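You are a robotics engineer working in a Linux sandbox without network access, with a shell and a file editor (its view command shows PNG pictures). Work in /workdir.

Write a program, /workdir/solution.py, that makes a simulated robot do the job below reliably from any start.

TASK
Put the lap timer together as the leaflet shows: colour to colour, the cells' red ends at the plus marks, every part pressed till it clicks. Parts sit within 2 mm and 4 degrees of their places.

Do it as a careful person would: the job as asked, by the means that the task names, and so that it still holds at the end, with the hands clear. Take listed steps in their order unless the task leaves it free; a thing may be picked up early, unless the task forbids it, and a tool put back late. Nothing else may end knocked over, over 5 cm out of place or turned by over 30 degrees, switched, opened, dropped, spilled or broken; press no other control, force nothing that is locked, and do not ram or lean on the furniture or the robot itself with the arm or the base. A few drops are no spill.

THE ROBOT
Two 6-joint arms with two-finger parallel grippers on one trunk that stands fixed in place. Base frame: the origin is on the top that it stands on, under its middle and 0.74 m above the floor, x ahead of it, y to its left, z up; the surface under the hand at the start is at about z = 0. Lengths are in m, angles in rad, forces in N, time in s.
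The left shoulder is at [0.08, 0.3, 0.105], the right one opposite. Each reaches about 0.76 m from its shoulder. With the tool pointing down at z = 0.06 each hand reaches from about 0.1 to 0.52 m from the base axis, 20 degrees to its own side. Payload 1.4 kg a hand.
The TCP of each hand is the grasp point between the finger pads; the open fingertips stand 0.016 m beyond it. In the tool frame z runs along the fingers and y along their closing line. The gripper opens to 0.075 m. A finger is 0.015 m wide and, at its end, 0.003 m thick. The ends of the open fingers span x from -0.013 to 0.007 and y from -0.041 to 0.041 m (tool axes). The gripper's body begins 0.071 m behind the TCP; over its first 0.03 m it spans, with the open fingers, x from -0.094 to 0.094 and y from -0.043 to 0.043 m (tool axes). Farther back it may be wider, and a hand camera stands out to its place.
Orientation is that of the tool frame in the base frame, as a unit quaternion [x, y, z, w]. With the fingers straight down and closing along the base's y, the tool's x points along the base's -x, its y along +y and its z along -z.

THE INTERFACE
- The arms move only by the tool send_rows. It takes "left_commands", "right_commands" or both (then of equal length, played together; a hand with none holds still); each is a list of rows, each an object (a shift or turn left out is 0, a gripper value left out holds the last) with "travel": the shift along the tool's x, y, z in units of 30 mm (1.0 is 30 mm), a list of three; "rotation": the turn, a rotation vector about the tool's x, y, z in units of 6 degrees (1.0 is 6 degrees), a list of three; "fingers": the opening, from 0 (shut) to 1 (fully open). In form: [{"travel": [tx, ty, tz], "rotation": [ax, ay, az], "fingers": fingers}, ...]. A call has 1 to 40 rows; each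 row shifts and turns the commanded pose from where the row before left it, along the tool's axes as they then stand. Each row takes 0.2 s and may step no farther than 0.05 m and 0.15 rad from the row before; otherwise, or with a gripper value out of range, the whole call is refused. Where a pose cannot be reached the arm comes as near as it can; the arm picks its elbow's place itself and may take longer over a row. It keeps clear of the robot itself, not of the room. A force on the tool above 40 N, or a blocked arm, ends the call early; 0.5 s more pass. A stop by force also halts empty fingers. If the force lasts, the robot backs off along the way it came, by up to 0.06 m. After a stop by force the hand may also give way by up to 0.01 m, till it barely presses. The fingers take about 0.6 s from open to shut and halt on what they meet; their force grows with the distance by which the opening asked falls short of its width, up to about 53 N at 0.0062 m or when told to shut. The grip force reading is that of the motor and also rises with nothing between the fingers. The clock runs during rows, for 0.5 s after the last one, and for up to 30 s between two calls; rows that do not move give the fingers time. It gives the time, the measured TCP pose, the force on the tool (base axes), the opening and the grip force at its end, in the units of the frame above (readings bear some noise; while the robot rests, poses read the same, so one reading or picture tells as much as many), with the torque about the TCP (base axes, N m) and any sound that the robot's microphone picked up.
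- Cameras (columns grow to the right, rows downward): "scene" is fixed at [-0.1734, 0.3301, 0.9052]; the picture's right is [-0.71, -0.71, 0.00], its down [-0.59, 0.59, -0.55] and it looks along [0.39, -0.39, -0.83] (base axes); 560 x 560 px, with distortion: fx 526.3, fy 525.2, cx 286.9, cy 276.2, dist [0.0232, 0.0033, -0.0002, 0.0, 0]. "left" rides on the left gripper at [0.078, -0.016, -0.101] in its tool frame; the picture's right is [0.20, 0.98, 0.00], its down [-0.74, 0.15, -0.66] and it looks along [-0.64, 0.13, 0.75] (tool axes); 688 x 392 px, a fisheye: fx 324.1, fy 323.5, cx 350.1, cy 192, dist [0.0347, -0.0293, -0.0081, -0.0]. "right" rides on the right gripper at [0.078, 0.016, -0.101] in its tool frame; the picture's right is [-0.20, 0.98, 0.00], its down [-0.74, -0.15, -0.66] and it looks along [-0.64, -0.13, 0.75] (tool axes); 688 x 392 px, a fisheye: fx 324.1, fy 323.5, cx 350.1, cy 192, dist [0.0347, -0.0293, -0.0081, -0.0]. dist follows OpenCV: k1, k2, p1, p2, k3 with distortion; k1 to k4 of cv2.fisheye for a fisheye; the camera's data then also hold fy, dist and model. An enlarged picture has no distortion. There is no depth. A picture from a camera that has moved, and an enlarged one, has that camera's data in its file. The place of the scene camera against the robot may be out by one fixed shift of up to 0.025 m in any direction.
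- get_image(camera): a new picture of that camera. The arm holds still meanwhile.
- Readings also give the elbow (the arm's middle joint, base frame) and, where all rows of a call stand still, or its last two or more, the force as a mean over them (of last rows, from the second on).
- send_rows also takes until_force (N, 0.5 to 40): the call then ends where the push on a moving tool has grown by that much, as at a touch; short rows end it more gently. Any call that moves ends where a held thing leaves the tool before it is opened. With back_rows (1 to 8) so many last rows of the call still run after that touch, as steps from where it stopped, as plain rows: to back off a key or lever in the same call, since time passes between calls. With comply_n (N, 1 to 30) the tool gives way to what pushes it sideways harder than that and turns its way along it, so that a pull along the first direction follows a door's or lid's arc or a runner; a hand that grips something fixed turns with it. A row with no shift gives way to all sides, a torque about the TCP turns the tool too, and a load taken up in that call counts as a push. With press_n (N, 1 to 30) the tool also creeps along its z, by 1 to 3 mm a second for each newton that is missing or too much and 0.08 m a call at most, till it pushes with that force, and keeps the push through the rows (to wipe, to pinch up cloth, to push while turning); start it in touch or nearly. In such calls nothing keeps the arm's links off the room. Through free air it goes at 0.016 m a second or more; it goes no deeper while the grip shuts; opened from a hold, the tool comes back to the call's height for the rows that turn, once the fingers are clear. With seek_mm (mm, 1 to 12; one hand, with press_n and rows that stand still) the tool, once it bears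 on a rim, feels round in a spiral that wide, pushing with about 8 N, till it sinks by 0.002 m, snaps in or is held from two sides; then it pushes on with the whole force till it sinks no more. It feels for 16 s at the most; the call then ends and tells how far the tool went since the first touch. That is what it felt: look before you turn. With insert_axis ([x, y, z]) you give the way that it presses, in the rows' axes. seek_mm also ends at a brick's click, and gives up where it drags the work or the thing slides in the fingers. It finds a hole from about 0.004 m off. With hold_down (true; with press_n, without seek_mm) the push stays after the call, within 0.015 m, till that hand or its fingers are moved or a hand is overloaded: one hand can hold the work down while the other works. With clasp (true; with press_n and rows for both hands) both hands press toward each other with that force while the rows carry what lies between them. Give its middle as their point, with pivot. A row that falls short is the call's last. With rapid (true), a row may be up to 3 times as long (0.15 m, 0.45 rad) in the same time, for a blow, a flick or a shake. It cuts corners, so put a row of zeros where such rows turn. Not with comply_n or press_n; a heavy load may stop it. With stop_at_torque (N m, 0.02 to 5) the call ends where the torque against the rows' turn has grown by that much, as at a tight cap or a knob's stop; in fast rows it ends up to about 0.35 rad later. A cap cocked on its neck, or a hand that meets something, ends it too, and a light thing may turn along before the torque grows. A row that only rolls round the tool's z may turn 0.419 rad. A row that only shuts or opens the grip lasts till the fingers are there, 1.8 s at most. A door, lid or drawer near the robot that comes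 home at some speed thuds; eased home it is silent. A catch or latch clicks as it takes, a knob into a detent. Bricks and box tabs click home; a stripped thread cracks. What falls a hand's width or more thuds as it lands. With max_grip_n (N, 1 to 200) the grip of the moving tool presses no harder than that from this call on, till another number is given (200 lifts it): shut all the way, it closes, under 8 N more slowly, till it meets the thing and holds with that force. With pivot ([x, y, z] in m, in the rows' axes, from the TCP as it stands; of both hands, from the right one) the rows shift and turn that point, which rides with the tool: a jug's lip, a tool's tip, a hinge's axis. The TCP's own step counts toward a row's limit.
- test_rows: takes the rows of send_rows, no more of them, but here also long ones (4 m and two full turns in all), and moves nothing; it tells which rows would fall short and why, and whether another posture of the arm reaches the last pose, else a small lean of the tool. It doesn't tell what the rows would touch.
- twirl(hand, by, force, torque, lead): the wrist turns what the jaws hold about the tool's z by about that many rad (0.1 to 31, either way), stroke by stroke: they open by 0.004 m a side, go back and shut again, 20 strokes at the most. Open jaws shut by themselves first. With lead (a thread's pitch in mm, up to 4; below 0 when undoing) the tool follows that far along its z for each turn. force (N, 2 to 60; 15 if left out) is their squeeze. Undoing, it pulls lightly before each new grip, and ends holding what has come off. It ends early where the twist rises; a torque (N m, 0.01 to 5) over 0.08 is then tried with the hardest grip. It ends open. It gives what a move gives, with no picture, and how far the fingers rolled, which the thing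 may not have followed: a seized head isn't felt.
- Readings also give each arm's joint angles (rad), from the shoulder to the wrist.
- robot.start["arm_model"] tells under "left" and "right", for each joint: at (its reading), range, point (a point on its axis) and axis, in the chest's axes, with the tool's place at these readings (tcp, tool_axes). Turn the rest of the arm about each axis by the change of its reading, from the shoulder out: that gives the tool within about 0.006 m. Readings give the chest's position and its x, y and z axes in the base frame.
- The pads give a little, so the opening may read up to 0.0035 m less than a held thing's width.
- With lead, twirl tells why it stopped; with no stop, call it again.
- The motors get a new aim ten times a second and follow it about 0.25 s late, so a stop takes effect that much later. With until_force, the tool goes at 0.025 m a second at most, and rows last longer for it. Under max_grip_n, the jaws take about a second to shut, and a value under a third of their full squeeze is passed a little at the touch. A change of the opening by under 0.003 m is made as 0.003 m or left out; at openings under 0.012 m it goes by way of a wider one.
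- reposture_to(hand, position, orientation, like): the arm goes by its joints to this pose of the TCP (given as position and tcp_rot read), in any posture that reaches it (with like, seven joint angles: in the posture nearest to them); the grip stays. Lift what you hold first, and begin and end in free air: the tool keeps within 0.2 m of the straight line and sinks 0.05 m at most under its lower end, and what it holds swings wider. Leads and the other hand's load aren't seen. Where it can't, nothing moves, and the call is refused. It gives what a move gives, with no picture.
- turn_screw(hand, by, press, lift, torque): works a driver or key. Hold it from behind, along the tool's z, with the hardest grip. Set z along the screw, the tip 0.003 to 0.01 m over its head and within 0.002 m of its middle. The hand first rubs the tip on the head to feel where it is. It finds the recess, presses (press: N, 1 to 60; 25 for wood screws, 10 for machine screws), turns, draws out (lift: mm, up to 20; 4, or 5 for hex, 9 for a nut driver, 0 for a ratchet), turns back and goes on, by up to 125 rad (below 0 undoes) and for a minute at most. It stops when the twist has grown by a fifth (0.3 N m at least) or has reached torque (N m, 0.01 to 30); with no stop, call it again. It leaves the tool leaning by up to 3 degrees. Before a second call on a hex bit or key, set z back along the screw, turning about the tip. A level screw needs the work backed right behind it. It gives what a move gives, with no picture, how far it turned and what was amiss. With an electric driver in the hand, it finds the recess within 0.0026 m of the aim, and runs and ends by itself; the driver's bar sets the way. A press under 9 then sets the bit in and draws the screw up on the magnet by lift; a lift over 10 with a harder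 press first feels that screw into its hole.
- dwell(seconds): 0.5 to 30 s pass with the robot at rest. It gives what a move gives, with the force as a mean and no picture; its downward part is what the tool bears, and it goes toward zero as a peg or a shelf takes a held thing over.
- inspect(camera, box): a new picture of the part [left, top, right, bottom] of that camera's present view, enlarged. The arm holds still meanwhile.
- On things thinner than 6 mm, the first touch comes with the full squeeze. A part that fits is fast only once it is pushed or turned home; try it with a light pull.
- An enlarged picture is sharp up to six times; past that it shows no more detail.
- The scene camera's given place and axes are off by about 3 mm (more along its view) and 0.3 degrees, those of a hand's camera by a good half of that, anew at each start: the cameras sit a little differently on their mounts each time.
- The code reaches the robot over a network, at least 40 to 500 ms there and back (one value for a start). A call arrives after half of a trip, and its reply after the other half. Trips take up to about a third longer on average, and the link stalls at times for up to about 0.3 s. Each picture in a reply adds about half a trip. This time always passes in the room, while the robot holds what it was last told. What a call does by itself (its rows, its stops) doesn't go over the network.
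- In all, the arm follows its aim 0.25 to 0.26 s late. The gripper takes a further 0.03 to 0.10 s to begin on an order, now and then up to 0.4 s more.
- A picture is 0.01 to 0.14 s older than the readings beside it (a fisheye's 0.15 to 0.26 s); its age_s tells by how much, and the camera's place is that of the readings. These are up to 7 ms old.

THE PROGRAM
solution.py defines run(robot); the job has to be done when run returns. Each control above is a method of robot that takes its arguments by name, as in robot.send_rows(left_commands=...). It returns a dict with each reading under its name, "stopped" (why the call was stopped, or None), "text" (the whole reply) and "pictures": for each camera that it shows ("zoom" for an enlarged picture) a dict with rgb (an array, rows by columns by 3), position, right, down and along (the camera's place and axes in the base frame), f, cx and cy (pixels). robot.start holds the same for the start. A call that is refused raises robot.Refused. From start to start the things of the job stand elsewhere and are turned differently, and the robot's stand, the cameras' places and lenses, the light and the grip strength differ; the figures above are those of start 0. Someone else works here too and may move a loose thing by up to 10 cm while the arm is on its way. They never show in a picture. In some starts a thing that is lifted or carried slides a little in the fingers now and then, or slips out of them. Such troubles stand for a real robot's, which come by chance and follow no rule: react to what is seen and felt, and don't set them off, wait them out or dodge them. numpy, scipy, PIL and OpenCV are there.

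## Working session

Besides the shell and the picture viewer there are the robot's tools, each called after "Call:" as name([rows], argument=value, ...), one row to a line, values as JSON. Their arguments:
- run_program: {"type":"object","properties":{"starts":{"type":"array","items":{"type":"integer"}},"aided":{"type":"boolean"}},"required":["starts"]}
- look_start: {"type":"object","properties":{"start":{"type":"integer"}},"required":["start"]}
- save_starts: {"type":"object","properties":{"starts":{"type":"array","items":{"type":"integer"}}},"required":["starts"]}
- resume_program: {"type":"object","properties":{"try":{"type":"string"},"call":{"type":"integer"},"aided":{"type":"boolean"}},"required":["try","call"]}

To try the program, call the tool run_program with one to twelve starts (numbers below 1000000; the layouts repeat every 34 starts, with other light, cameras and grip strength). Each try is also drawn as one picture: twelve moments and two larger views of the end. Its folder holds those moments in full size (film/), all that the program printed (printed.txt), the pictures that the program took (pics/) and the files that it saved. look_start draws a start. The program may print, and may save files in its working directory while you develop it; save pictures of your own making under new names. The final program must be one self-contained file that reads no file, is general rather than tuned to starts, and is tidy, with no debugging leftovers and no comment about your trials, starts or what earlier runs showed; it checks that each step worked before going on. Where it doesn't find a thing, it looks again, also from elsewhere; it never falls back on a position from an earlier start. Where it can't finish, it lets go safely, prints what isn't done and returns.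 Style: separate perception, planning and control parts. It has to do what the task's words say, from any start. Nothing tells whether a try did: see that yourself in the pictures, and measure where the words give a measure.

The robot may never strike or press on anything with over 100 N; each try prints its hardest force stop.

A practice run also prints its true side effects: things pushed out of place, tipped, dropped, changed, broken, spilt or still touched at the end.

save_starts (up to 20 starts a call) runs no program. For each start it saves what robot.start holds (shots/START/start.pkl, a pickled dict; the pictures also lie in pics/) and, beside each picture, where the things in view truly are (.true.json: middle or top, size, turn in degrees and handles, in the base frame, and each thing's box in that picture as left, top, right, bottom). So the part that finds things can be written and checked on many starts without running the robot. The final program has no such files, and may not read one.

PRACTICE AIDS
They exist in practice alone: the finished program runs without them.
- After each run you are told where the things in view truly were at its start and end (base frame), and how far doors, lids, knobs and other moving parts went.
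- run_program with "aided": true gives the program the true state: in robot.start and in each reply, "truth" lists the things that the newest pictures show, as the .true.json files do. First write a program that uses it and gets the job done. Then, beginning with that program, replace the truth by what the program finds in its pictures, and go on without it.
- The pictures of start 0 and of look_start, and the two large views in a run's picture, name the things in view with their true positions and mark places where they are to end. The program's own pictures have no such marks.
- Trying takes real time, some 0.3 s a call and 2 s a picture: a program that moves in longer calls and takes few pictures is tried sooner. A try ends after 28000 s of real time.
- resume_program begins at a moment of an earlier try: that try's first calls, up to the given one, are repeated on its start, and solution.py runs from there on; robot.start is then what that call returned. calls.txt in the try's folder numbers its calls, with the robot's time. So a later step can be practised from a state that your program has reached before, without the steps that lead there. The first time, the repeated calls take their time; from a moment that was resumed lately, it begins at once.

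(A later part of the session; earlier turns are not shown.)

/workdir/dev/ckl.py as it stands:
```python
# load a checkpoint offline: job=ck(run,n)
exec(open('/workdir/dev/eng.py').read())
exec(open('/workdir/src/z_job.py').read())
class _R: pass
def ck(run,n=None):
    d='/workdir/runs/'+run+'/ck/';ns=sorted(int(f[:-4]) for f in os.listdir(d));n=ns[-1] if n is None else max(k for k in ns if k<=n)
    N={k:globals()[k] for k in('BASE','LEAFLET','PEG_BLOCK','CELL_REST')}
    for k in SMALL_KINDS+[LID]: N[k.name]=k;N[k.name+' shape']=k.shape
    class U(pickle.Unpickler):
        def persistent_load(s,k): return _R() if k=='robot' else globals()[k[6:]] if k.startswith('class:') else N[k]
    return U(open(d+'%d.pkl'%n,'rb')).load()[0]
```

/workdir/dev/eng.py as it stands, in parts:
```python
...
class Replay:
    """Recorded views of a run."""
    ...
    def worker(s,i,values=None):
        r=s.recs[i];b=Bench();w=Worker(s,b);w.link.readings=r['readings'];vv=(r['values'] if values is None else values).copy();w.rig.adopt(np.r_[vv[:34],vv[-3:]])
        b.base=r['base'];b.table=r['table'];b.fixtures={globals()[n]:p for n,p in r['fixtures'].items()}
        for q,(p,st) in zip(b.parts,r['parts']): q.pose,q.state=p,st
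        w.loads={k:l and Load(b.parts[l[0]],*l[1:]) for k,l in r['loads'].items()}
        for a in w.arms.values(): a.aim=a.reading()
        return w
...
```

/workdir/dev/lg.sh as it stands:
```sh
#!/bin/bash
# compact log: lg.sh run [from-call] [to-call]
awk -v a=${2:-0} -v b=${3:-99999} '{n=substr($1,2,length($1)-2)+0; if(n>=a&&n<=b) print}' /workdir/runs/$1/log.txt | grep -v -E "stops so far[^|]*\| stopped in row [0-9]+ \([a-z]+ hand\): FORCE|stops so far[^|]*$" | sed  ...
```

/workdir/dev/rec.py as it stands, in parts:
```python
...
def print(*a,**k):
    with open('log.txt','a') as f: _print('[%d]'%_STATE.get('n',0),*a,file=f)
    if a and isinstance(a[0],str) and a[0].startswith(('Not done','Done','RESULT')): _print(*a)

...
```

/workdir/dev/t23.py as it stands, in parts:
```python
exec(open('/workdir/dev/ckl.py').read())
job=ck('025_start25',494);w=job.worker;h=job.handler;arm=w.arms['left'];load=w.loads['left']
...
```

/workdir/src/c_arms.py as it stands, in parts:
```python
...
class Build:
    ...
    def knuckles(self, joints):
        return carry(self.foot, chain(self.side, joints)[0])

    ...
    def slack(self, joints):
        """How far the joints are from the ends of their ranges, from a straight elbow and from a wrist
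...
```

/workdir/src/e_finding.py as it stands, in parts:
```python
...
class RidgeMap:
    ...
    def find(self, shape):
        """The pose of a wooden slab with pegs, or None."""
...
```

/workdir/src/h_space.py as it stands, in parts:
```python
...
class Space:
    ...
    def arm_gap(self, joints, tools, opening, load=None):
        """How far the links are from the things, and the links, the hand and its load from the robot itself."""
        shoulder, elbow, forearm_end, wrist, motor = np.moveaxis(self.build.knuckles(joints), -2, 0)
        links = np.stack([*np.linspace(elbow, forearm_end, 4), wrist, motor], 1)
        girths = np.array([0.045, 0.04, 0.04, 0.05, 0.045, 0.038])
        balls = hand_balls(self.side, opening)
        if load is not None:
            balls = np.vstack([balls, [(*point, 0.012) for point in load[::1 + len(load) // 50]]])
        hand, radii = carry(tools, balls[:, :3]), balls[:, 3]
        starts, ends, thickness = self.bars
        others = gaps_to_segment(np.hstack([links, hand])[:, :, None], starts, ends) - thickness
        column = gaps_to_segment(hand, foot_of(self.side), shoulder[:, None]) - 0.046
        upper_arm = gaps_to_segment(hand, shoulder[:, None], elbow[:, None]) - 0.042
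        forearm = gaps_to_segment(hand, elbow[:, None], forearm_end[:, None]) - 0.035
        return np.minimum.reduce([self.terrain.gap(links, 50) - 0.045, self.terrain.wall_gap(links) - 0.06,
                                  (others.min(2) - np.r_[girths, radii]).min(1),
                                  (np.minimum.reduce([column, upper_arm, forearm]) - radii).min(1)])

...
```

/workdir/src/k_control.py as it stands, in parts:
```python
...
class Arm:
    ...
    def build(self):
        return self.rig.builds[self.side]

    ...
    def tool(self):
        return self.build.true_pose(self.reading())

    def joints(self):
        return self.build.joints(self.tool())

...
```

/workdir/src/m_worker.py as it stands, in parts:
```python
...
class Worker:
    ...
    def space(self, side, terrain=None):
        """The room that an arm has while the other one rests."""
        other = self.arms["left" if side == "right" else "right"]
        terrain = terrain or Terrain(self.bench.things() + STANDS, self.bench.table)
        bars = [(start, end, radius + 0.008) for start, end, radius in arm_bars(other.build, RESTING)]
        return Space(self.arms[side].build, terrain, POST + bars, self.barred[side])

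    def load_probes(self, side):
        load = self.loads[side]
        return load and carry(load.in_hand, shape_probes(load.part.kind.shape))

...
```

Call:
run_program(starts=[29,30,31,33,35,40,41,47])

```text
start 29: the program ran to its end; ended at 1720 s after 911 calls; force stops 0; side effects: none; picture: runs/027_start29/film.png
truly, at the start (base frame, m): red receiver middle [0.064, 0.105, 0.011], turned -113.0 degrees; yellow receiver middle [0.297, 0.476, 0.011], turned 127.0 degrees; green receiver middle [0.448, 0.327, 0.011], turned 25.0 degrees; blue receiver middle [0.126, 0.066, 0.011], turned -22.0 degrees; purple cell middle [0.197, -0.348, 0.009], turned -12.0 degrees; purple cell middle [0.182, -0.127, 0.013], turned -83.0 degrees; processor module middle [0.42, -0.044, 0.014], turned 22.0 degrees; grey timer lid middle [0.46, -0.32, 0.024], turned -123.0 degrees; red stub aerial middle [0.213, 0.206, 0.008], turned 96.0 degrees; yellow stub aerial middle [0.287, 0.419, 0.008], turned -35.0 degrees; green stub aerial middle [0.292, 0.208, 0.008], turned -177.0 degrees; blue stub aerial middle [0.248, 0.432, 0.008], turned 108.0 degrees; orange menu knob middle [0.297, -0.375, 0.008], turned -149.0 degrees; peg block middle [0.38, 0.285, 0.011], turned -90.0 degrees; leaflet middle [0.59, 0.088, 0.133], turned -90.0 degrees; timer base middle [0.3, 0.03, 0.016], turned -90.0 degrees
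truly, at the end (base frame, m): red receiver middle [0.334, 0.102, 0.037], turned -90.0 degrees; yellow receiver middle [0.334, 0.054, 0.037], turned -90.0 degrees; green receiver middle [0.334, 0.006, 0.037], turned -91.0 degrees; blue receiver middle [0.334, -0.042, 0.037], turned -91.0 degrees; processor module middle [0.266, 0.03, 0.036], turned -91.0 degrees; grey timer lid middle [0.3, 0.03, 0.037], turned -90.0 degrees; red stub aerial middle [0.342, 0.102, 0.08], turned 104.0 degrees; yellow stub aerial middle [0.342, 0.054, 0.08], turned 90.0 degrees; green stub aerial middle [0.342, 0.006, 0.08], turned 139.0 degrees; blue stub aerial middle [0.342, -0.042, 0.08], turned -135.0 degrees; orange menu knob middle [0.26, 0.03, 0.054], turned 32.0 degrees; peg block middle [0.38, 0.285, 0.011], turned -90.0 degrees; cell rest middle [0.156, -0.13, 0.004], turned -83.0 degrees; timer base middle [0.3, 0.03, 0.016], turned -90.0 degrees; leaflet middle [0.59, 0.088, 0.133], turned -90.0 degrees
RESULT [] troubles 2 cpu 338

start 30: the program ran to its end; ended at 2666 s after 1640 calls; force stops 0; side effects: none; picture: runs/027_start30/film.png
truly, at the start (base frame, m): red receiver middle [0.489, 0.404, 0.011], turned 14.0 degrees; yellow receiver middle [0.54, 0.484, 0.011], turned -2.0 degrees; green receiver middle [0.46, 0.271, 0.011], turned -173.0 degrees; blue receiver middle [0.303, 0.312, 0.011], turned -115.0 degrees; purple cell middle [0.118, -0.156, 0.009], turned -81.0 degrees; purple cell middle [0.171, -0.068, 0.009], turned -51.0 degrees; processor module middle [0.246, -0.305, 0.014], turned -100.0 degrees; grey timer lid middle [0.408, -0.184, 0.024], turned 92.0 degrees; red stub aerial middle [0.342, 0.575, 0.008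], turned 73.0 degrees; yellow stub aerial middle [0.391, 0.407, 0.02], turned 84.0 degrees; green stub aerial middle [0.335, 0.511, 0.008], turned -152.0 degrees; blue stub aerial middle [0.404, 0.151, 0.008], turned -29.0 degrees; orange menu knob middle [0.058, -0.113, 0.008], turned 80.0 degrees; peg block middle [0.38, 0.385, 0.011], turned -90.0 degrees; cell rest middle [0.259, -0.074, 0.004], turned -99.0 degrees; timer base middle [0.3, 0.13, 0.016], turned -90.0 degrees
truly, at the end (base frame, m): red receiver middle [0.334, 0.202, 0.037], turned -90.0 degrees; yellow receiver middle [0.334, 0.154, 0.037], turned -90.0 degrees; green receiver middle [0.334, 0.106, 0.037], turned -90.0 degrees; blue receiver middle [0.334, 0.058, 0.037], turned -90.0 degrees; purple cell middle [0.266, 0.068, 0.027], turned -90.0 degrees; purple cell middle [0.266, 0.192, 0.027], turned -90.0 degrees; processor module middle [0.266, 0.13, 0.036], turned -90.0 degrees; grey timer lid middle [0.362, -0.193, 0.024], turned -120.0 degrees; red stub aerial middle [0.342, 0.575, 0.008], turned 73.0 degrees; yellow stub aerial middle [0.391, 0.407, 0.02], turned 84.0 degrees; green stub aerial middle [0.335, 0.511, 0.008], turned -152.0 degrees; blue stub aerial middle [0.404, 0.151, 0.008], turned -29.0 degrees; orange menu knob middle [0.058, -0.113, 0.008], turned 80.0 degrees; peg block middle [0.38, 0.385, 0.011], turned -90.0 degrees; timer base middle [0.3, 0.13, 0.016], turned -90.0 degrees; cell rest middle [0.259, -0.074, 0.004], turned -99.0 degrees
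RESULT gave up the lid has been taken up again and again
RESULT ['lid', 'red aerial', 'yellow aerial', 'green aerial', 'blue aerial', 'knob'] troubles 13 cpu 429

start 31: the program ran to its end; ended at 1447 s after 807 calls; force stops 0; side effects: none; picture: runs/027_start31/film.png
truly, at the start (base frame, m): red receiver middle [0.276, 0.276, 0.011], turned -32.0 degrees; yellow receiver middle [0.154, 0.04, 0.011], turned 152.0 degrees; green receiver middle [0.245, 0.442, 0.011], turned 156.0 degrees; blue receiver middle [0.369, 0.411, 0.011], turned -137.0 degrees; purple cell middle [0.066, -0.138, 0.009], turned 169.0 degrees; purple cell middle [0.253, -0.197, 0.013], turned 86.0 degrees; processor module middle [0.461, -0.159, 0.014], turned 10.0 degrees; grey timer lid middle [0.468, -0.339, 0.024], turned 41.0 degrees; red stub aerial middle [0.438, 0.348, 0.008], turned 119.0 degrees; yellow stub aerial middle [0.418, 0.12, 0.008], turned 171.0 degrees; green stub aerial middle [0.419, 0.283, 0.008], turned 6.0 degrees; blue stub aerial middle [0.434, 0.001, 0.008], turned 107.0 degrees; orange menu knob middle [0.198, -0.105, 0.008], turned 135.0 degrees; peg block middle [0.38, 0.235, 0.011], turned -90.0 degrees; cell rest middle [0.257, -0.21, 0.004], turned -94.0 degrees; leaflet middle [0.607, 0.07, 0.133], turned -91.0 degrees
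truly, at the end (base frame, m): red receiver middle [0.334, 0.052, 0.037], turned -90.0 degrees; yellow receiver middle [0.334, 0.004, 0.037], turned -91.0 degrees; green receiver middle [0.334, -0.044, 0.037], turned -90.0 degrees; blue receiver middle [0.334, -0.092, 0.037], turned -90.0 degrees; processor module middle [0.266, -0.02, 0.036], turned -90.0 degrees; grey timer lid middle [0.3, -0.02, 0.038], turned -89.0 degrees; red stub aerial middle [0.342, 0.052, 0.08], turned 76.0 degrees; yellow stub aerial middle [0.342, 0.004, 0.08], turned 16.0 degrees; green stub aerial middle [0.342, -0.044, 0.08], turned 34.0 degrees; blue stub aerial middle [0.342, -0.092, 0.08], turned -94.0 degrees; orange menu knob middle [0.26, -0.02, 0.054], turned -148.0 degrees; cell rest middle [0.258, -0.21, 0.004], turned -94.0 degrees; peg block middle [0.38, 0.235, 0.011], turned -90.0 degrees; timer base middle [0.3, -0.02, 0.016], turned -90.0 degrees
RESULT [] troubles 1 cpu 263

start 33: the program ran to its end; ended at 1618 s after 860 calls; force stops 0; side effects: none; picture: runs/027_start33/film.png
truly, at the start (base frame, m): red receiver middle [0.483, 0.212, 0.011], turned -11.0 degrees; yellow receiver middle [0.472, 0.005, 0.011], turned 29.0 degrees; green receiver middle [0.103, 0.118, 0.011], turned 77.0 degrees; blue receiver middle [0.177, -0.102, 0.011], turned -131.0 degrees; purple cell middle [0.106, -0.19, 0.009], turned 101.0 degrees; purple cell middle [0.141, -0.359, 0.009], turned 88.0 degrees; processor module middle [0.47, -0.238, 0.014], turned 147.0 degrees; grey timer lid middle [0.465, -0.531, 0.024], turned 98.0 degrees; red stub aerial middle [0.445, -0.143, 0.008], turned 52.0 degrees; yellow stub aerial middle [0.248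, 0.202, 0.008], turned -41.0 degrees; green stub aerial middle [0.208, 0.066, 0.008], turned -172.0 degrees; blue stub aerial middle [0.369, -0.059, 0.008], turned 0.0 degrees; orange menu knob middle [0.246, -0.466, 0.008], turned -96.0 degrees; cell rest middle [0.257, -0.36, 0.004], turned -90.0 degrees; timer base middle [0.3, -0.17, 0.016], turned -90.0 degrees; peg block middle [0.38, 0.085, 0.011], turned -90.0 degrees
truly, at the end (base frame, m): red receiver middle [0.334, -0.098, 0.037], turned -90.0 degrees; yellow receiver middle [0.334, -0.146, 0.037], turned -90.0 degrees; green receiver middle [0.334, -0.194, 0.037], turned -90.0 degrees; processor module middle [0.266, -0.17, 0.036], turned -90.0 degrees; grey timer lid middle [0.3, -0.17, 0.037], turned -90.0 degrees; red stub aerial middle [0.342, -0.098, 0.08], turned -60.0 degrees; yellow stub aerial middle [0.342, -0.146, 0.08], turned -60.0 degrees; green stub aerial middle [0.342, -0.194, 0.08], turned 119.0 degrees; blue stub aerial middle [0.342, -0.242, 0.08], turned -71.0 degrees; orange menu knob middle [0.26, -0.17, 0.054], turned 11.0 degrees; cell rest middle [0.257, -0.36, 0.004], turned -90.0 degrees; timer base middle [0.3, -0.17, 0.016], turned -90.0 degrees; peg block middle [0.38, 0.085, 0.011], turned -90.0 degrees
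RESULT [] troubles 3 cpu 311

start 35: the program ran to its end; ended at 1495 s after 813 calls; force stops 0; side effects: none; picture: runs/027_start35/film.png
truly, at the start (base frame, m): red receiver middle [0.431, 0.301, 0.011], turned -2.0 degrees; yellow receiver middle [0.139, 0.11, 0.011], turned -30.0 degrees; green receiver middle [0.424, 0.411, 0.011], turned -63.0 degrees; blue receiver middle [0.374, 0.328, 0.011], turned 152.0 degrees; purple cell middle [0.022, -0.135, 0.009], turned -74.0 degrees; purple cell middle [0.254, -0.213, 0.009], turned -110.0 degrees; processor module middle [0.157, -0.241, 0.014], turned -2.0 degrees; grey timer lid middle [0.422, -0.24, 0.024], turned 147.0 degrees; red stub aerial middle [0.279, 0.398, 0.008], turned 120.0 degrees; yellow stub aerial middle [0.264, 0.278, 0.008], turned -174.0 degrees; green stub aerial middle [0.326, 0.277, 0.02], turned -88.0 degrees; blue stub aerial middle [0.428, 0.236, 0.008], turned 91.0 degrees; orange menu knob middle [0.26, -0.353, 0.008], turned -137.0 degrees; peg block middle [0.33, 0.335, 0.011], turned -90.0 degrees; leaflet middle [0.559, 0.12, 0.133], turned -90.0 degrees; timer base middle [0.25, 0.08, 0.016], turned -90.0 degrees
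truly, at the end (base frame, m): red receiver middle [0.284, 0.152, 0.037], turned -90.0 degrees; green receiver middle [0.284, 0.056, 0.037], turned -90.0 degrees; blue receiver middle [0.284, 0.008, 0.037], turned -89.0 degrees; processor module middle [0.216, 0.08, 0.036], turned -90.0 degrees; grey timer lid middle [0.25, 0.08, 0.037], turned -90.0 degrees; red stub aerial middle [0.292, 0.152, 0.08], turned 106.0 degrees; yellow stub aerial middle [0.292, 0.104, 0.08], turned 61.0 degrees; green stub aerial middle [0.292, 0.056, 0.08], turned 89.0 degrees; blue stub aerial middle [0.292, 0.008, 0.08], turned -133.0 degrees; orange menu knob middle [0.21, 0.08, 0.054], turned 44.0 degrees; peg block middle [0.33, 0.335, 0.011], turned -90.0 degrees; cell rest middle [0.207, -0.11, 0.004], turned -90.0 degrees; timer base middle [0.25, 0.08, 0.016], turned -90.0 degrees; leaflet middle [0.559, 0.12, 0.133], turned -90.0 degrees
RESULT [] troubles 4 cpu 274

start 40: the program ran to its end; ended at 1896 s after 1119 calls; force stops 0; side effects: none; picture: runs/027_start40/film.png
truly, at the start (base frame, m): red receiver middle [0.458, 0.247, 0.011], turned -90.0 degrees; yellow receiver middle [0.436, 0.011, 0.011], turned 76.0 degrees; green receiver middle [0.544, 0.356, 0.011], turned 97.0 degrees; blue receiver middle [0.281, 0.308, 0.011], turned 68.0 degrees; purple cell middle [0.09, -0.16, 0.009], turned -43.0 degrees; purple cell middle [0.291, -0.144, 0.013], turned -74.0 degrees; processor module middle [0.176, -0.04, 0.014], turned -120.0 degrees; grey timer lid middle [0.401, -0.326, 0.024], turned -167.0 degrees; red stub aerial middle [0.246, 0.258, 0.008], turned -162.0 degrees; yellow stub aerial middle [0.416, 0.148, 0.016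], turned -18.0 degrees; green stub aerial middle [0.35, 0.434, 0.008], turned 96.0 degrees; blue stub aerial middle [0.185, 0.354, 0.008], turned 14.0 degrees; orange menu knob middle [0.373, -0.189, 0.008], turned -166.0 degrees; peg block middle [0.38, 0.262, 0.011], turned -83.0 degrees; cell rest middle [0.267, -0.151, 0.004], turned -74.0 degrees; leaflet middle [0.609, 0.07, 0.133], turned -90.0 degrees
truly, at the end (base frame, m): red receiver middle [0.334, 0.102, 0.037], turned -90.0 degrees; yellow receiver middle [0.334, 0.054, 0.037], turned -90.0 degrees; green receiver middle [0.334, 0.006, 0.038], turned -90.0 degrees; blue receiver middle [0.334, -0.042, 0.037], turned -89.0 degrees; grey timer lid middle [0.3, 0.03, 0.037], turned -90.0 degrees; red stub aerial middle [0.342, 0.102, 0.08], turned 75.0 degrees; yellow stub aerial middle [0.342, 0.054, 0.08], turned 173.0 degrees; green stub aerial middle [0.342, 0.006, 0.081], turned 75.0 degrees; blue stub aerial middle [0.342, -0.042, 0.08], turned 133.0 degrees; orange menu knob middle [0.26, 0.03, 0.054], turned 17.0 degrees; peg block middle [0.38, 0.262, 0.011], turned -83.0 degrees; cell rest middle [0.266, -0.151, 0.004], turned -74.0 degrees; timer base middle [0.3, 0.03, 0.016], turned -90.0 degrees
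RESULT [] troubles 3 cpu 286

start 41: the program ran to its end; ended at 1644 s after 773 calls; force stops 0; side effects: none; picture: runs/027_start41/film.png
truly, at the start (base frame, m): red receiver middle [0.489, 0.487, 0.011], turned -89.0 degrees; yellow receiver middle [0.317, 0.345, 0.011], turned -140.0 degrees; green receiver middle [0.406, 0.182, 0.011], turned -44.0 degrees; blue receiver middle [0.406, 0.242, 0.011], turned 136.0 degrees; purple cell middle [0.29, -0.077, 0.009], turned 125.0 degrees; purple cell middle [0.147, -0.018, 0.013], turned -118.0 degrees; processor module middle [0.199, -0.182, 0.014], turned -76.0 degrees; grey timer lid middle [0.443, -0.242, 0.024], turned -16.0 degrees; red stub aerial middle [0.48, 0.15, 0.008], turned 56.0 degrees; yellow stub aerial middle [0.466, 0.398, 0.008], turned 111.0 degrees; green stub aerial middle [0.423, 0.127, 0.008], turned -15.0 degrees; blue stub aerial middle [0.315, 0.279, 0.008], turned -53.0 degrees; orange menu knob middle [0.236, -0.301, 0.008], turned -40.0 degrees; peg block middle [0.38, 0.385, 0.011], turned -90.0 degrees; timer base middle [0.3, 0.13, 0.016], turned -90.0 degrees; leaflet middle [0.609, 0.147, 0.133], turned -90.0 degrees
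truly, at the end (base frame, m): red receiver middle [0.334, 0.202, 0.037], turned -90.0 degrees; yellow receiver middle [0.334, 0.154, 0.037], turned -90.0 degrees; green receiver middle [0.334, 0.106, 0.037], turned -90.0 degrees; blue receiver middle [0.334, 0.058, 0.037], turned -90.0 degrees; grey timer lid middle [0.3, 0.13, 0.037], turned -90.0 degrees; red stub aerial middle [0.342, 0.202, 0.08], turned -75.0 degrees; yellow stub aerial middle [0.342, 0.154, 0.08], turned -45.0 degrees; green stub aerial middle [0.342, 0.106, 0.08], turned -165.0 degrees; blue stub aerial middle [0.342, 0.058, 0.08], turned 89.0 degrees; orange menu knob middle [0.26, 0.13, 0.054], turned 175.0 degrees; peg block middle [0.38, 0.385, 0.011], turned -90.0 degrees; timer base middle [0.3, 0.13, 0.016], turned -90.0 degrees; cell rest middle [0.126, -0.006, 0.004], turned -118.0 degrees; leaflet middle [0.609, 0.147, 0.133], turned -90.0 degrees
RESULT [] troubles 0 cpu 274

start 47: the program ran to its end; ended at 1484 s after 828 calls; force stops 0; side effects: none; picture: runs/027_start47/film.png
truly, at the start (base frame, m): red receiver middle [0.248, 0.296, 0.011], turned 36.0 degrees; yellow receiver middle [0.271, 0.474, 0.011], turned -14.0 degrees; green receiver middle [0.299, 0.538, 0.011], turned 4.0 degrees; blue receiver middle [0.434, 0.195, 0.011], turned -17.0 degrees; purple cell middle [0.097, -0.042, 0.009], turned 83.0 degrees; purple cell middle [0.301, -0.144, 0.011], turned -111.0 degrees; processor module middle [0.171, -0.155, 0.014], turned 54.0 degrees; grey timer lid middle [0.481, -0.157, 0.024], turned 2.0 degrees; red stub aerial middle [0.152, 0.447, 0.008], turned 89.0 degrees; yellow stub aerial middle [0.472, 0.384, 0.008],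 turned 156.0 degrees; green stub aerial middle [0.213, 0.459, 0.008], turned 3.0 degrees; blue stub aerial middle [0.477, 0.126, 0.008], turned -81.0 degrees; orange menu knob middle [0.252, -0.25, 0.008], turned -71.0 degrees; peg block middle [0.42, 0.367, 0.011], turned -68.0 degrees; timer base middle [0.3, 0.13, 0.016], turned -90.0 degrees; leaflet middle [0.607, 0.189, 0.133], turned -91.0 degrees
truly, at the end (base frame, m): red receiver middle [0.334, 0.202, 0.037], turned -90.0 degrees; yellow receiver middle [0.334, 0.154, 0.037], turned -90.0 degrees; green receiver middle [0.334, 0.106, 0.037], turned -90.0 degrees; blue receiver middle [0.334, 0.058, 0.037], turned -90.0 degrees; grey timer lid middle [0.3, 0.13, 0.037], turned -90.0 degrees; yellow stub aerial middle [0.342, 0.154, 0.08], turned 34.0 degrees; green stub aerial middle [0.342, 0.106, 0.08], turned 91.0 degrees; blue stub aerial middle [0.342, 0.058, 0.08], turned 88.0 degrees; orange menu knob middle [0.26, 0.13, 0.054], turned -85.0 degrees; timer base middle [0.3, 0.13, 0.016], turned -90.0 degrees; peg block middle [0.42, 0.367, 0.011], turned -68.0 degrees; cell rest middle [0.302, -0.073, 0.004], turned -104.0 degrees; leaflet middle [0.607, 0.189, 0.133], turned -91.0 degrees
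RESULT [] troubles 2 cpu 267
```

```bash
cd /workdir; n=$(grep -m1 "== lid" runs/027_start30/log.txt | sed -E 's/^\[([0-9]+)\].*/\1/'); echo $n; W=150 dev/lg.sh 027_start30 $n $((n+130)); grep Trouble runs/027_start30/log.txt | cut -c1-100
```

```text
489
[489] == lid loose t 957 cpu 218
[495] examine lid [18974, 18971] q0.97 f0.96 [-0.7 0.2 0. -0.5 0.1 0.2]
[495] take lid right cost 3.6 tool [0.406 -0.18 0.051] [0.009 0.002 -1.] w 0.013 0.027
[503] sank [-0.5 -0.3 1.1 0. -0.1 -0.] width 0.0134
[505] in hand 15838 15771 q0.93 f0.96 [0.3 -0.7 1.1 -0.1 0.1 0.1]
[505] == lid held t 981 cpu 221
[509] set down right cost 3.6 tool [0.431 -0.182 0.052] [-0.002 -0.003 -1.] up [0. 0. 1.]
[512] == lid loose t 998 cpu 221
[516] examine lid [18427, 18427] q0.98 f0.91 [0.9 0.3 0.5 -0.3 0. 0.3]
[516] take lid right cost 1.1 tool [0.431 -0.181 0.051] [-0.337 0.001 -0.941] w 0.013 0.027
[524] sank [-1.2 -0.5 1.1 0.1 0.1 -0.] width 0.0134
[526] in hand 14568 14568 q0.87 f0.89 [0.4 -0.5 0.4 0. -0.1 -0.]
[526] == lid held t 1019 cpu 224
[530] timer 0.81 348 [-0.2 1.5 -0.9 0.1 0.7 0.3] [0.71 0.36 0.64 0.28 0.54 0.31]
[534] set down right cost 3.6 tool [0.429 -0.179 0.051] [-0.342 0.002 -0.94] up [0. 0. 1.]
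[537] == lid loose t 1041 cpu 227
[541] examine lid [18000, 18000] q0.98 f0.97 [-0.8 1.3 0.6 -0.1 0. 0.3]
[541] take lid right cost 0.6 tool [0.431 -0.18 0.05] [-0.001 -0.002 -1.] w 0.013 0.033
[549] sank [-0.5 -0.5 1.3 -0.1 0.1 0.1] width 0.0134
[551] in hand 16022 16022 q0.94 f0.99 [-1.2 0.4 -0.1 -0.1 0. 0.]
[551] == lid held t 1058 cpu 230
[554] set down right cost 50.0 tool [0.37 -0.19 0.051] [0.002 -0.005 -1.] up [0. 0. 1.]
[557] == lid loose t 1072 cpu 231
[561] examine lid [18106, 18106] q0.99 f0.97 [-1. -0.9 0.3 -0.4 0.2 -0.2]
[561] take lid right cost 0.6 tool [0.37 -0.189 0.051] [0.008 -0. -1.] w 0.013 0.033
[569] sank [0.4 -0.6 0.7 0.1 -0.1 0.1] width 0.0134
[571] in hand 15648 15648 q0.95 f0.98 [-2.2 -0.4 0.5 0.1 -0. 0.3]
[571] == lid held t 1088 cpu 233
[574] set down right cost 50.0 tool [0.43 -0.229 0.051] [0.007 0.003 -1.] up [0. 0. 1.]
[577] == lid loose t 1102 cpu 234
[581] examine lid [19812, 19813] q0.98 f0.98 [-0.4 -0.8 0.5 -0.4 0. 0.4]
[581] take lid right cost 0.6 tool [0.43 -0.231 0.051] [-0.18 -0. -0.984] w 0.013 0.033
[589] sank [-0.8 1.2 0.1 -0.1 0.4 0.3] width 0.0134
[591] in hand 16703 16703 q0.94 f0.98 [-0.4 -0. 0.5 0.1 -0. -0.9]
[591] == lid held t 1119 cpu 236
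[594] set down right cost 50.0 tool [0.43 -0.228 0.051] [-0.171 -0.004 -0.985] up [0. 0. 1.]
[597] == lid loose t 1128 cpu 237
[601] examine lid [19381, 19381] q0.96 f0.97 [1.5 -0.6 0.6 -0.3 0.1 -0.1]
[601] Trouble: the lid has been taken up again and again
[601] == lid loose t 1132 cpu 239
[604] examine lid [16194, 16194] q0.98 f0.97 [0.2 0.1 -0.1 0. -0.3 -0.1]
[604] take lid right cost 0.8 tool [0.43 -0.235 0.049] [0.338 0.004 -0.941] w 0.013 0.033
[612] sank [0.2 -0.4 0. -0.2 0.3 0.1] width 0.0134
[614] in hand 13718 13718 q0.93 f0.99 [2.3 -0.1 1.2 0.2 0.1 -0.2]
[614] == lid held t 1150 cpu 241
[617] set down right cost 50.1 tool [0.43 -0.238 0.049] [0.345 0.003 -0.939] up [0. 0. 1.]
[149] Trouble: the yellow receiver is not where it was seen
[601] Trouble: the lid has been taken up again and again
[705] Trouble: the lid has been taken up again and again
[808] Trouble: the lid has been taken up again and again
[911] Trouble: the lid has been taken up again and again
[1021] Trouble: the lid has been taken up again and again
[1124] Trouble: the lid has been taken up again and again
[1227] Trouble: the lid has been taken up again and again
[1331] Trouble: the lid has been taken up again and again
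[1439] Trouble: the lid has been taken up again and again
[1542] Trouble: the lid has been taken up again and again
[1574] Trouble: the fingers did not get round the lid
[1638] Trouble: the lid has been taken up again and again
```

```bash
cd /workdir && for s in 29 31 33 35 40 41 47; do echo "start $s: snaps $(grep -o 'heard.*' runs/027_start$s/log.txt | grep -c snap) pops $(grep -o 'heard.*' runs/027_start$s/log.txt | grep -c pop) other: $(grep -o 'heard[^|]*' runs/027_start$s/log.txt | grep -v snap | tr '\n' ' ')"; grep -h "Trouble\|prod touch" runs/027_start$s/log.txt | tr -s ' ' | cut -c1-120; done
```

```text
start 29: snaps 14 pops 1 other: 
[210] Trouble: the fingers did not get round the red receiver
[859] Trouble: the green aerial did not go into its seat
start 31: snaps 14 pops 1 other: 
[705] Trouble: the left arm was stopped: stopped in row 11 (left hand): the held thing left the tool; the commanded pose
start 33: snaps 15 pops 2 other: 
[563] Trouble: the right arm does not follow
[577] Trouble: the right arm does not follow
[591] Trouble: the right arm does not follow
start 35: snaps 16 pops 3 other: 
[124] Trouble: the red receiver is not where it was seen
[132] Trouble: the hand can't go down to the red receiver
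[168] Trouble: the left arm was stopped: stopped in row 19 (left hand): the held thing left the tool; the commanded pose
[176] Trouble: the red receiver has been taken up again and again
[443] prod touch [-1.3 -0.4 5.2 -0.2 0.3 0.1] False
start 40: snaps 14 pops 2 other: heard: pop 
[366] Trouble: the hand can't go down to the cell
[606] Trouble: the fingers did not get round the yellow aerial
[611] Trouble: the yellow aerial is not where it was seen
[743] prod touch [ 3.2 -1.7 2.4 -0.4 -0.8 0.2] False
[753] prod touch [ 2.3 -5.6 4. -2.8 -0.2 0. ] False
[813] prod touch [ 0.5 -0.6 1.5 -0.3 -0.3 0.4] False
[826] prod touch [ 1.2 -0.2 2.1 -0.2 -0.4 0.3] False
[837] prod touch [-1.1 -1. 0.3 -0.1 0.3 0.4] False
[850] prod touch [ 0.3 0.5 0.7 -0.2 -0.3 0. ] False
[863] prod touch [ 0.9 -0.1 2. 0.4 -0.5 -0.3] False
[876] prod touch [-0.5 -0.1 1.7 -0.5 -0.4 0.2] False
[889] prod touch [ 0.1 -5.3 4.7 -2.7 -0.6 -0.2] False
[899] prod touch [ 0.3 1.6 0.7 -0.1 -0.1 -0. ] False
[912] prod touch [-0.4 1.4 -0.7 -0.1 0. 0. ] False
[928] prod touch [ 0.5 0.1 2. 0.1 -0.1 -0.1] False
[972] prod touch [-1.5 -0.3 -0.4 -0.1 0.1 0.3] False
[985] prod touch [-0.7 0.7 1.1 -0.1 -0.1 -0.2] False
[998] prod touch [ 1.6 0.8 3.2 -0.2 -0.8 0.2] False
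[1009] prod touch [-0.4 0.1 -0.1 0. -0.3 0.2] False
[1022] prod touch [ 0.1 -0.3 0.8 -0.2 -0.4 0.1] False
[1035] prod touch [ 0.4 0.7 1.5 0.2 -0.7 0.3] False
[1048] prod touch [-0.3 0.2 -0.1 -0.3 -0.1 -0.1] False
[1061] prod touch [ 0.4 -0.9 0.7 -0.4 -0.7 0.2] False
[1074] prod touch [ 1.7 -6.9 4.7 -3. -0.6 -0. ] False
[1083] prod touch [-0.4 0.9 0.1 -0.6 -0.1 -0.2] False
[1096] prod touch [-0.4 -0.3 0.3 -0.4 -0.2 0.1] False
[1112] prod touch [ 0.3 -1.6 1.2 -0.1 -0. 0.5] False
start 41: snaps 15 pops 2 other: 
start 47: snaps 15 pops 2 other: 
[773] Trouble: the knob can't be made out in the fingers
[808] Trouble: the knob did not go into its seat
```

```bash
cd /workdir && grep -n "heard" runs/027_start40/log.txt | sed -E 's/\|.*//' | tr -s ' ' | cut -d: -f2- | tr '\n' ';'; echo; W=130 dev/lg.sh 027_start40 560 900 | grep -E "seat |heard|press|touch|prod|Trouble|seek|above|off by|first" | head -90
```

```text
[193] send_rows: heard: snap ;[240] send_rows: heard: snap ;[309] send_rows: heard: snap ;[357] send_rows: heard: snap ;[397] send_rows: heard: snap ;[430] send_rows: heard: snap ;[481] send_rows: heard: snap ;[515] send_rows: heard: snap ;[587] send_rows: heard: snap ;[660] send_rows: heard: snap, pop ;[662] send_rows: heard: snap ;[732] send_rows: heard: snap ;[733] send_rows: heard: pop;[802] send_rows: heard: snap ;[960] send_rows: heard: snap ;
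[576] seat blue aerial left cost 0.5 tool [0.341 -0.044 0.115] [-0.275 0.009 -0.961] w 0.018 0.032
[578] off by [-4.3 2.3 -2. 0.4 -0.4 0.]
[580] off by [-0.1 -2.3 2.3 -0.3 -0.3 0.]
[584] above [0.6 -0.2 13. -0.1 0.1 -0.]
[585] touch [0.1 0.4 2.1 -0.3 0. -0.] False
[586] press 10 [-0.2 0.5 1.9 -0.5 -0.2 -0.] False
[587] send_rows: heard: snap | stopped in row 5 (left hand): FORCE
[587] press 16 [-0.6 0.6 0.5 -0.5 -0.3 -0.] True
[606] Trouble: the fingers did not get round the yellow aerial
[611] Trouble: the yellow aerial is not where it was seen
[652] seat yellow aerial left cost 0.0 tool [0.342 0.058 0.114] [0.143 0.002 -0.99] w 0.018 0.032
[654] off by [-0.7 0.4 -0.7 0.1 0.1 0.]
[658] above [0.1 -0.2 11.9 -0.4 0.1 0.2]
[659] touch [-0.3 -0.2 1.3 -0.8 0.2 0.1] False
[660] send_rows: heard: snap, pop | stopped in row 3 (left hand): FORCE
[660] press 10 [-1.2 -0.1 0.7 -0.7 0.1 0.1] True
[661] press 16 [-1.5 -1.9 0.5 -1.5 -0. 0.] True
[662] send_rows: heard: snap | stopped in row 5 (left hand): FORCE
[662] press 22 [-1. -1.5 -0.9 -2.2 0.4 0.] True
[722] seat green aerial left cost 0.2 tool [0.342 0.01 0.112] [0.279 0.012 -0.96] w 0.018 0.032
[724] off by [-0.3 2.3 -0.1 0.3 0.2 0.]
[728] above [0.1 -0.5 14.4 0. -0.2 0.1]
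[729] touch [-0.7 -0.2 2.1 -0.3 -0.2 0.1] False
[730] press 10 [-1. -0.6 2. -0.5 -0.1 -0.] False
[731] press 16 [-0.9 -1.4 0.7 -1.2 0. 0.1] False
[732] send_rows: heard: snap | stopped in row 6 (left hand): FORCE
[732] press 22 [-1.9 -3.3 -1. -3.4 0.1 0.2] True
[733] send_rows: heard: pop
[743] prod touch [3.2 -1.7 2.4 -0.4 -0.8 0.2] False
[744] press 10 [10. -6.7 1.9 -2.3 -3.1 0.3] False
[753] prod touch [2.3 -5.6 4. -2.8 -0.2 0.] False
[754] press 10 [0.4 -9.4 4.2 -5.7 0.5 -0.1] False
[792] seat red aerial left cost 0.0 tool [0.343 0.104 0.111] [0.137 0.014 -0.99] w 0.018 0.032
[794] off by [1.4 1.6 -0.7 -0.1 -0.2 -0.]
[798] above [0.3 -0.3 12.9 -0.1 -0.1 0.1]
[799] touch [-0.1 0.1 9.4 0.1 -0.2 0.] False
[801] send_rows: the left tool went since the first touch: [0.0002, 0.0, 0.0]
[801] seek [-0.6 -0.2 0.3 -1.1 -0.4 -0.2] False
[802] send_rows: heard: snap | stopped in row 3 (left hand): FORCE
[802] press 10 [-0.9 -0.7 -0.1 -1.6 -0.7 0.5] True
[813] prod touch [0.5 -0.6 1.5 -0.3 -0.3 0.4] False
[814] press 10 [0.2 -0.9 0.6 -0.4 -0.3 0.2] False
[815] press 18 [-0.2 -1.1 0.1 -0.7 -0.6 0.2] False
[816] press 28 [-0.7 -0.6 -1.6 -2.4 -2. 0.1] False
[826] prod touch [1.2 -0.2 2.1 -0.2 -0.4 0.3] False
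[827] press 10 [5.7 -3.3 1.7 -1.2 -2. 0.2] False
[828] press 18 [7.8 -2.2 1. -1.6 -3.4 0.4] False
[837] prod touch [-1.1 -1. 0.3 -0.1 0.3 0.4] False
[838] press 10 [-1.1 -0. 0. -0.3 -0. 0.3] False
[839] press 18 [-2.2 0.2 -0.4 -0.3 -0.4 0.2] False
[840] press 28 [-1.6 1.5 -2. -1.2 -1.3 0.5] False
[850] prod touch [0.3 0.5 0.7 -0.2 -0.3 0.] False
[851] press 10 [0.3 0.2 -0.3 -0.2 -0.2 0.] False
[852] press 18 [-0.1 0.3 -0.7 -0.3 -0.5 0.] False
[853] press 28 [-1.2 0.4 -1.8 -0.7 -1.1 -0.2] False
[863] prod touch [0.9 -0.1 2. 0.4 -0.5 -0.3] False
[864] press 10 [0.7 -0.1 2.4 0.4 -0.6 -0.4] False
[865] press 18 [0.8 1.5 0.9 0.6 -0.9 -0.4] False
[866] press 28 [0.7 2.5 0.7 0.9 -2.4 -0.7] False
[876] prod touch [-0.5 -0.1 1.7 -0.5 -0.4 0.2] False
[877] press 10 [0.4 -0.1 0.4 -0.6 -0.6 0.4] False
[878] press 18 [0.3 0.1 0.2 -1.1 -0.8 0.3] False
[879] press 28 [-0.8 -0.4 -1.9 -1.6 -1. -0.1] False
[889] prod touch [0.1 -5.3 4.7 -2.7 -0.6 -0.2] False
[890] press 10 [-0.4 -10.3 4.6 -5.2 -0.6 -0.4] False
[899] prod touch [0.3 1.6 0.7 -0.1 -0.1 -0.] False
[900] press 10 [0.2 1.2 -0.2 -0.2 -0.2 -0.2] False
```

```bash
cd /workdir && W=170 dev/lg.sh 027_start33 535 612; sed -n 526,535p runs/027_start30/calls.txt; sed -n '/^\[526\]/,/^\[534\]/p' runs/027_start30/log.txt | cut -c1-400
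```

```text
[535] touch [0.2 -1.1 2.5 -0.2 0.1 -0.2] False
[536] send_rows: heard: snap | stopped in row 3 (right hand): FORCE
[536] press 10 [0. -0.9 1.2 -0. 0.1 -0.2] True
[538] == lid loose t 1076 cpu 236
[542] examine lid [20572, 20572] q0.97 f0.99 [-1.2 -0.9 1.4 0.2 -0.1 -0.2]
[542] take lid right cost 1.1 tool [0.461 -0.535 0.052] [-0.358 -0.002 -0.934] w 0.013 0.027
[550] sank [-0. -0.8 1.2 -0.1 -0.1 -0.1] width 0.0135
[552] in hand 17621 17621 q0.89 f0.98 [0.8 -0.4 -1.9 0.1 0. -0.]
[552] == lid held t 1098 cpu 238
[554] send_rows: the right upper arm leant on something, up to 7 N
[555] send_rows: the right upper arm leant on something, up to 5 N
[557] timer 0.7 151 [-2.6 -1.4 -3.8 -0.3 0.2 0.5] [1.21 0.51 1.18 0.41 0.84 0.47]
[559] send_rows: the right upper arm leant on something, up to 5 N
[561] seat lid right cost 1.0 tool [0.299 -0.169 0.062] [-0.346 0.004 -0.938] w 0.013 0.027
[562] in hand 18064 18064 q0.92 f0.98 [-0.5 0.4 -0.1 -0. -0. -0.1]
[562] off by [-29.3 -17.9 14.8 -2.1 6.8 -3.3]
[563] off by [-23.4 -8.9 13.5 -1.3 4.7 -0.6]
[563] Trouble: the right arm does not follow
[565] == lid held t 1122 cpu 242
[568] send_rows: the right upper arm leant on something, up to 7 N
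[569] send_rows: the right upper arm leant on something, up to 5 N
[571] timer 0.69 132 [-2.6 -1.4 -3.9 -0.2 0.3 0.5] [1.36 0.68 1.31 0.49 0.87 0.56]
[573] send_rows: the right upper arm leant on something, up to 6 N
[575] seat lid right cost 1.0 tool [0.3 -0.17 0.062] [-0.346 0.005 -0.938] w 0.013 0.027
[576] in hand 17544 17544 q0.92 f0.97 [-0. -0.7 -0. 0.2 -0.1 -0.3]
[576] off by [-28.8 -16.7 13.7 -1.6 6.2 -3.3]
[577] off by [-23. -8.7 13.8 -2.1 4.6 -0.5]
[577] Trouble: the right arm does not follow
[579] == lid held t 1140 cpu 245
[582] send_rows: the right upper arm leant on something, up to 7 N
[583] send_rows: the right upper arm leant on something, up to 6 N
[585] timer 0.64 83 [-2.8 -1.8 -3.4 -0.2 0.1 0.3] [1.73 0.86 1.59 0.77 0.95 0.79]
[587] send_rows: the right upper arm leant on something, up to 6 N
[589] seat lid right cost 1.0 tool [0.299 -0.17 0.062] [-0.344 0.009 -0.939] w 0.013 0.027
[590] in hand 17773 17773 q0.92 f0.97 [0.1 0.3 0.1 -0.1 -0.2 -0.2]
[590] off by [-29.8 -17.8 12.7 -1.5 7. -3.3]
[591] off by [-23.5 -7.7 12.2 -1.6 5. -0.2]
[591] Trouble: the right arm does not follow
[593] == lid held t 1157 cpu 249
[598] set down right cost 3.0 tool [0.44 -0.481 0.049] [-0.341 0.008 -0.94] up [0. 0. 1.]
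[601] == lid loose t 1175 cpu 250
[605] examine lid [19047, 19047] q0.98 f0.98 [1.6 -0.7 2.4 -0.8 -0.1 -0.1]
[605] take lid right cost 0.2 tool [0.442 -0.478 0.051] [0.014 -0.001 -1.] w 0.013 0.027
526 1019.2 s inspect
527 1021.0 s test_rows
528 1025.6 s send_rows
529 1025.7 s test_rows
530 1025.8 s inspect
531 1027.8 s test_rows
532 1034.2 s send_rows
533 1035.3 s send_rows
534 1035.4 s test_rows
535 1037.5 s send_rows
[526]    in hand 14568 14568 q0.87 f0.89 [ 0.4 -0.5  0.4  0.  -0.1 -0. ]
[526] == lid held t 1019 cpu 224
[530]    timer 0.81 348 [-0.2  1.5 -0.9  0.1  0.7  0.3] [0.71 0.36 0.64 0.28 0.54 0.31]
[534]    set down right cost 3.6 tool [ 0.429 -0.179  0.051] [-0.342  0.002 -0.94 ] up [0. 0. 1.]
```

```bash
cd /workdir && grep -c "leant\|struck\|knock\|bump" runs/0[12]*/log.txt | grep -v ":0"; cat runs/02[2-7]*/log.txt | grep -E "send_rows|test_rows" | sed -E 's/^\[[0-9]+\] +//; s/[-0-9.]+/N/g; s/left|right/S/g' | tr '|' '\n' | sed -E 's/^ *(send_rows: )?//; s/ *$//' | cut -c1-130 | sort | uniq -c | sort -rn | head -30
cat > dev/t24.py <<'E'
exec(open('/workdir/dev/ckl.py').read())
R=Replay('027_start33')
for n in (552,557,562,571):
    i=R.find(n);w=R.worker(i);arm=w.arms['right'];q=arm.joints()
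    print(n,'q',q,'tool',arm.tool()[:3,3],'x',arm.tool()[:3,0],'z',arm.tool()[:3,2],'\n knuckles',arm.build.knuckles(q).round(3).tolist(),w.link.readings['right_ft_force'],w.link.readings['right_elbow'])
    sp=w.space('right');print(' gap',sp.arm_gap(q[None],arm.tool()[None],0.013,w.load_probes('right')),'slack',arm.build.slack(q))
print(w.bench.table,w.rig.values[17:34])
E
python dev/t24.py; ls runs/027_start33/film
```

```text
runs/017_start9/log.txt:4
runs/027_start33/log.txt:9
    304 stopped in row N (S hand): FORCE
    293 heard: snap
     53 the S tool went since the first touch: [N, N, N]
     32 heard: snap, pop
     15 stopped in row N (S hand): the held thing S the tool; the commanded pose is now the measured one
     13 stopped in row N (S hand): it sank and bears again, or is held from two sides; the commanded pose is now the measured one
      9 the S upper arm leant on something, up to N N
      5 test_rows: S hand would fall short: row N, N (row N: the arm would meet the robot's body; short by N m and N rad; another posture 
      5 test_rows: S hand would fall short: row N (row N: the arm would meet the robot's body; short by N m and N rad; no clear posture re
      5 S hand out of reach, approached as far as the arm can: row N (row N: joint N at its end (N is at the shoulder); short by N m and N
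      3 heard: pop
      1 test_rows: S hand would fall short: row N, N, N (row N: the arm would meet the robot's body; short by N m and N rad; no clear post
      1 test_rows: S hand would fall short: row N (row N: the arm would meet the robot's body; short by N m and N rad; another posture of 
      1 stopped in row N (S hand): the force on the tool passed its limit at N N (the readings are from after the stop); the commanded pos
      1 heard: thud
552 q [-0.497  0.733  0.985  1.212  1.869  0.903] tool [ 0.461 -0.536  0.087] x [-0.127  0.924 -0.36 ] z [ 0.049 -0.357 -0.933] 
 knuckles [[0.071, -0.307, 0.105], [0.224, -0.39, 0.303], [0.444, -0.51, 0.33], [0.458, -0.518, 0.258], [0.512, -0.547, 0.283]] [-1.0, 1.3, -1.2] [0.231, -0.3929, 0.3032]
 gap [0.052] slack 0.3078408760872269
557 q [ 0.621 -0.658  2.269  1.227  1.306 -0.977] tool [ 0.174 -0.2    0.124] x [ 0.089 -0.925 -0.37 ] z [ 0.094  0.378 -0.921] 
 knuckles [[0.069, -0.285, 0.105], [-0.064, -0.379, 0.312], [0.136, -0.235, 0.364], [0.155, -0.222, 0.294], [0.202, -0.188, 0.325]] [6.3, 2.3, 0.4] [-0.0571, -0.3831, 0.3129]
 gap [-0.004] slack 0.29305321643028726
562 q [ 0.388 -0.033  1.933  1.228  1.232 -1.1  ] tool [ 0.274 -0.187  0.104] x [-0.095 -0.949 -0.301] z [-0.102  0.31  -0.945] 
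 knuckles [[0.072, -0.289, 0.105], [0.06, -0.292, 0.368], [0.293, -0.197, 0.349], [0.295, -0.197, 0.275], [0.355, -0.172, 0.288]] [0.1, -0.5, -0.6] [0.0681, -0.2971, 0.3689]
 gap [0.051] slack 0.2915587085642204
571 q [ 0.614 -0.648  2.257  1.236  1.308 -0.98 ] tool [ 0.175 -0.201  0.126] x [ 0.083 -0.927 -0.365] z [ 0.093  0.372 -0.924] 
 knuckles [[0.07, -0.285, 0.105], [-0.063, -0.377, 0.314], [0.138, -0.234, 0.366], [0.156, -0.222, 0.296], [0.204, -0.188, 0.326]] [5.5, 2.4, 1.9] [-0.056, -0.3821, 0.314]
 gap [-0.004] slack 0.28353367219963155
[[-0.07 -0.78]
 [ 0.73  0.46]] [ 0.     0.009 -0.007 -0.016  0.029  0.015 -0.001 -0.001  0.002 -0.003 -0.013 -0.     0.002 -0.001 -0.002  0.002 -0.002]
00_0s.png
01_45s.png
02_112s.png
03_190s.png
04_270s.png
05_379s.png
06_586s.png
07_811s.png
08_999s.png
09_1169s.png
10_1443s.png
11_1618s.png
```

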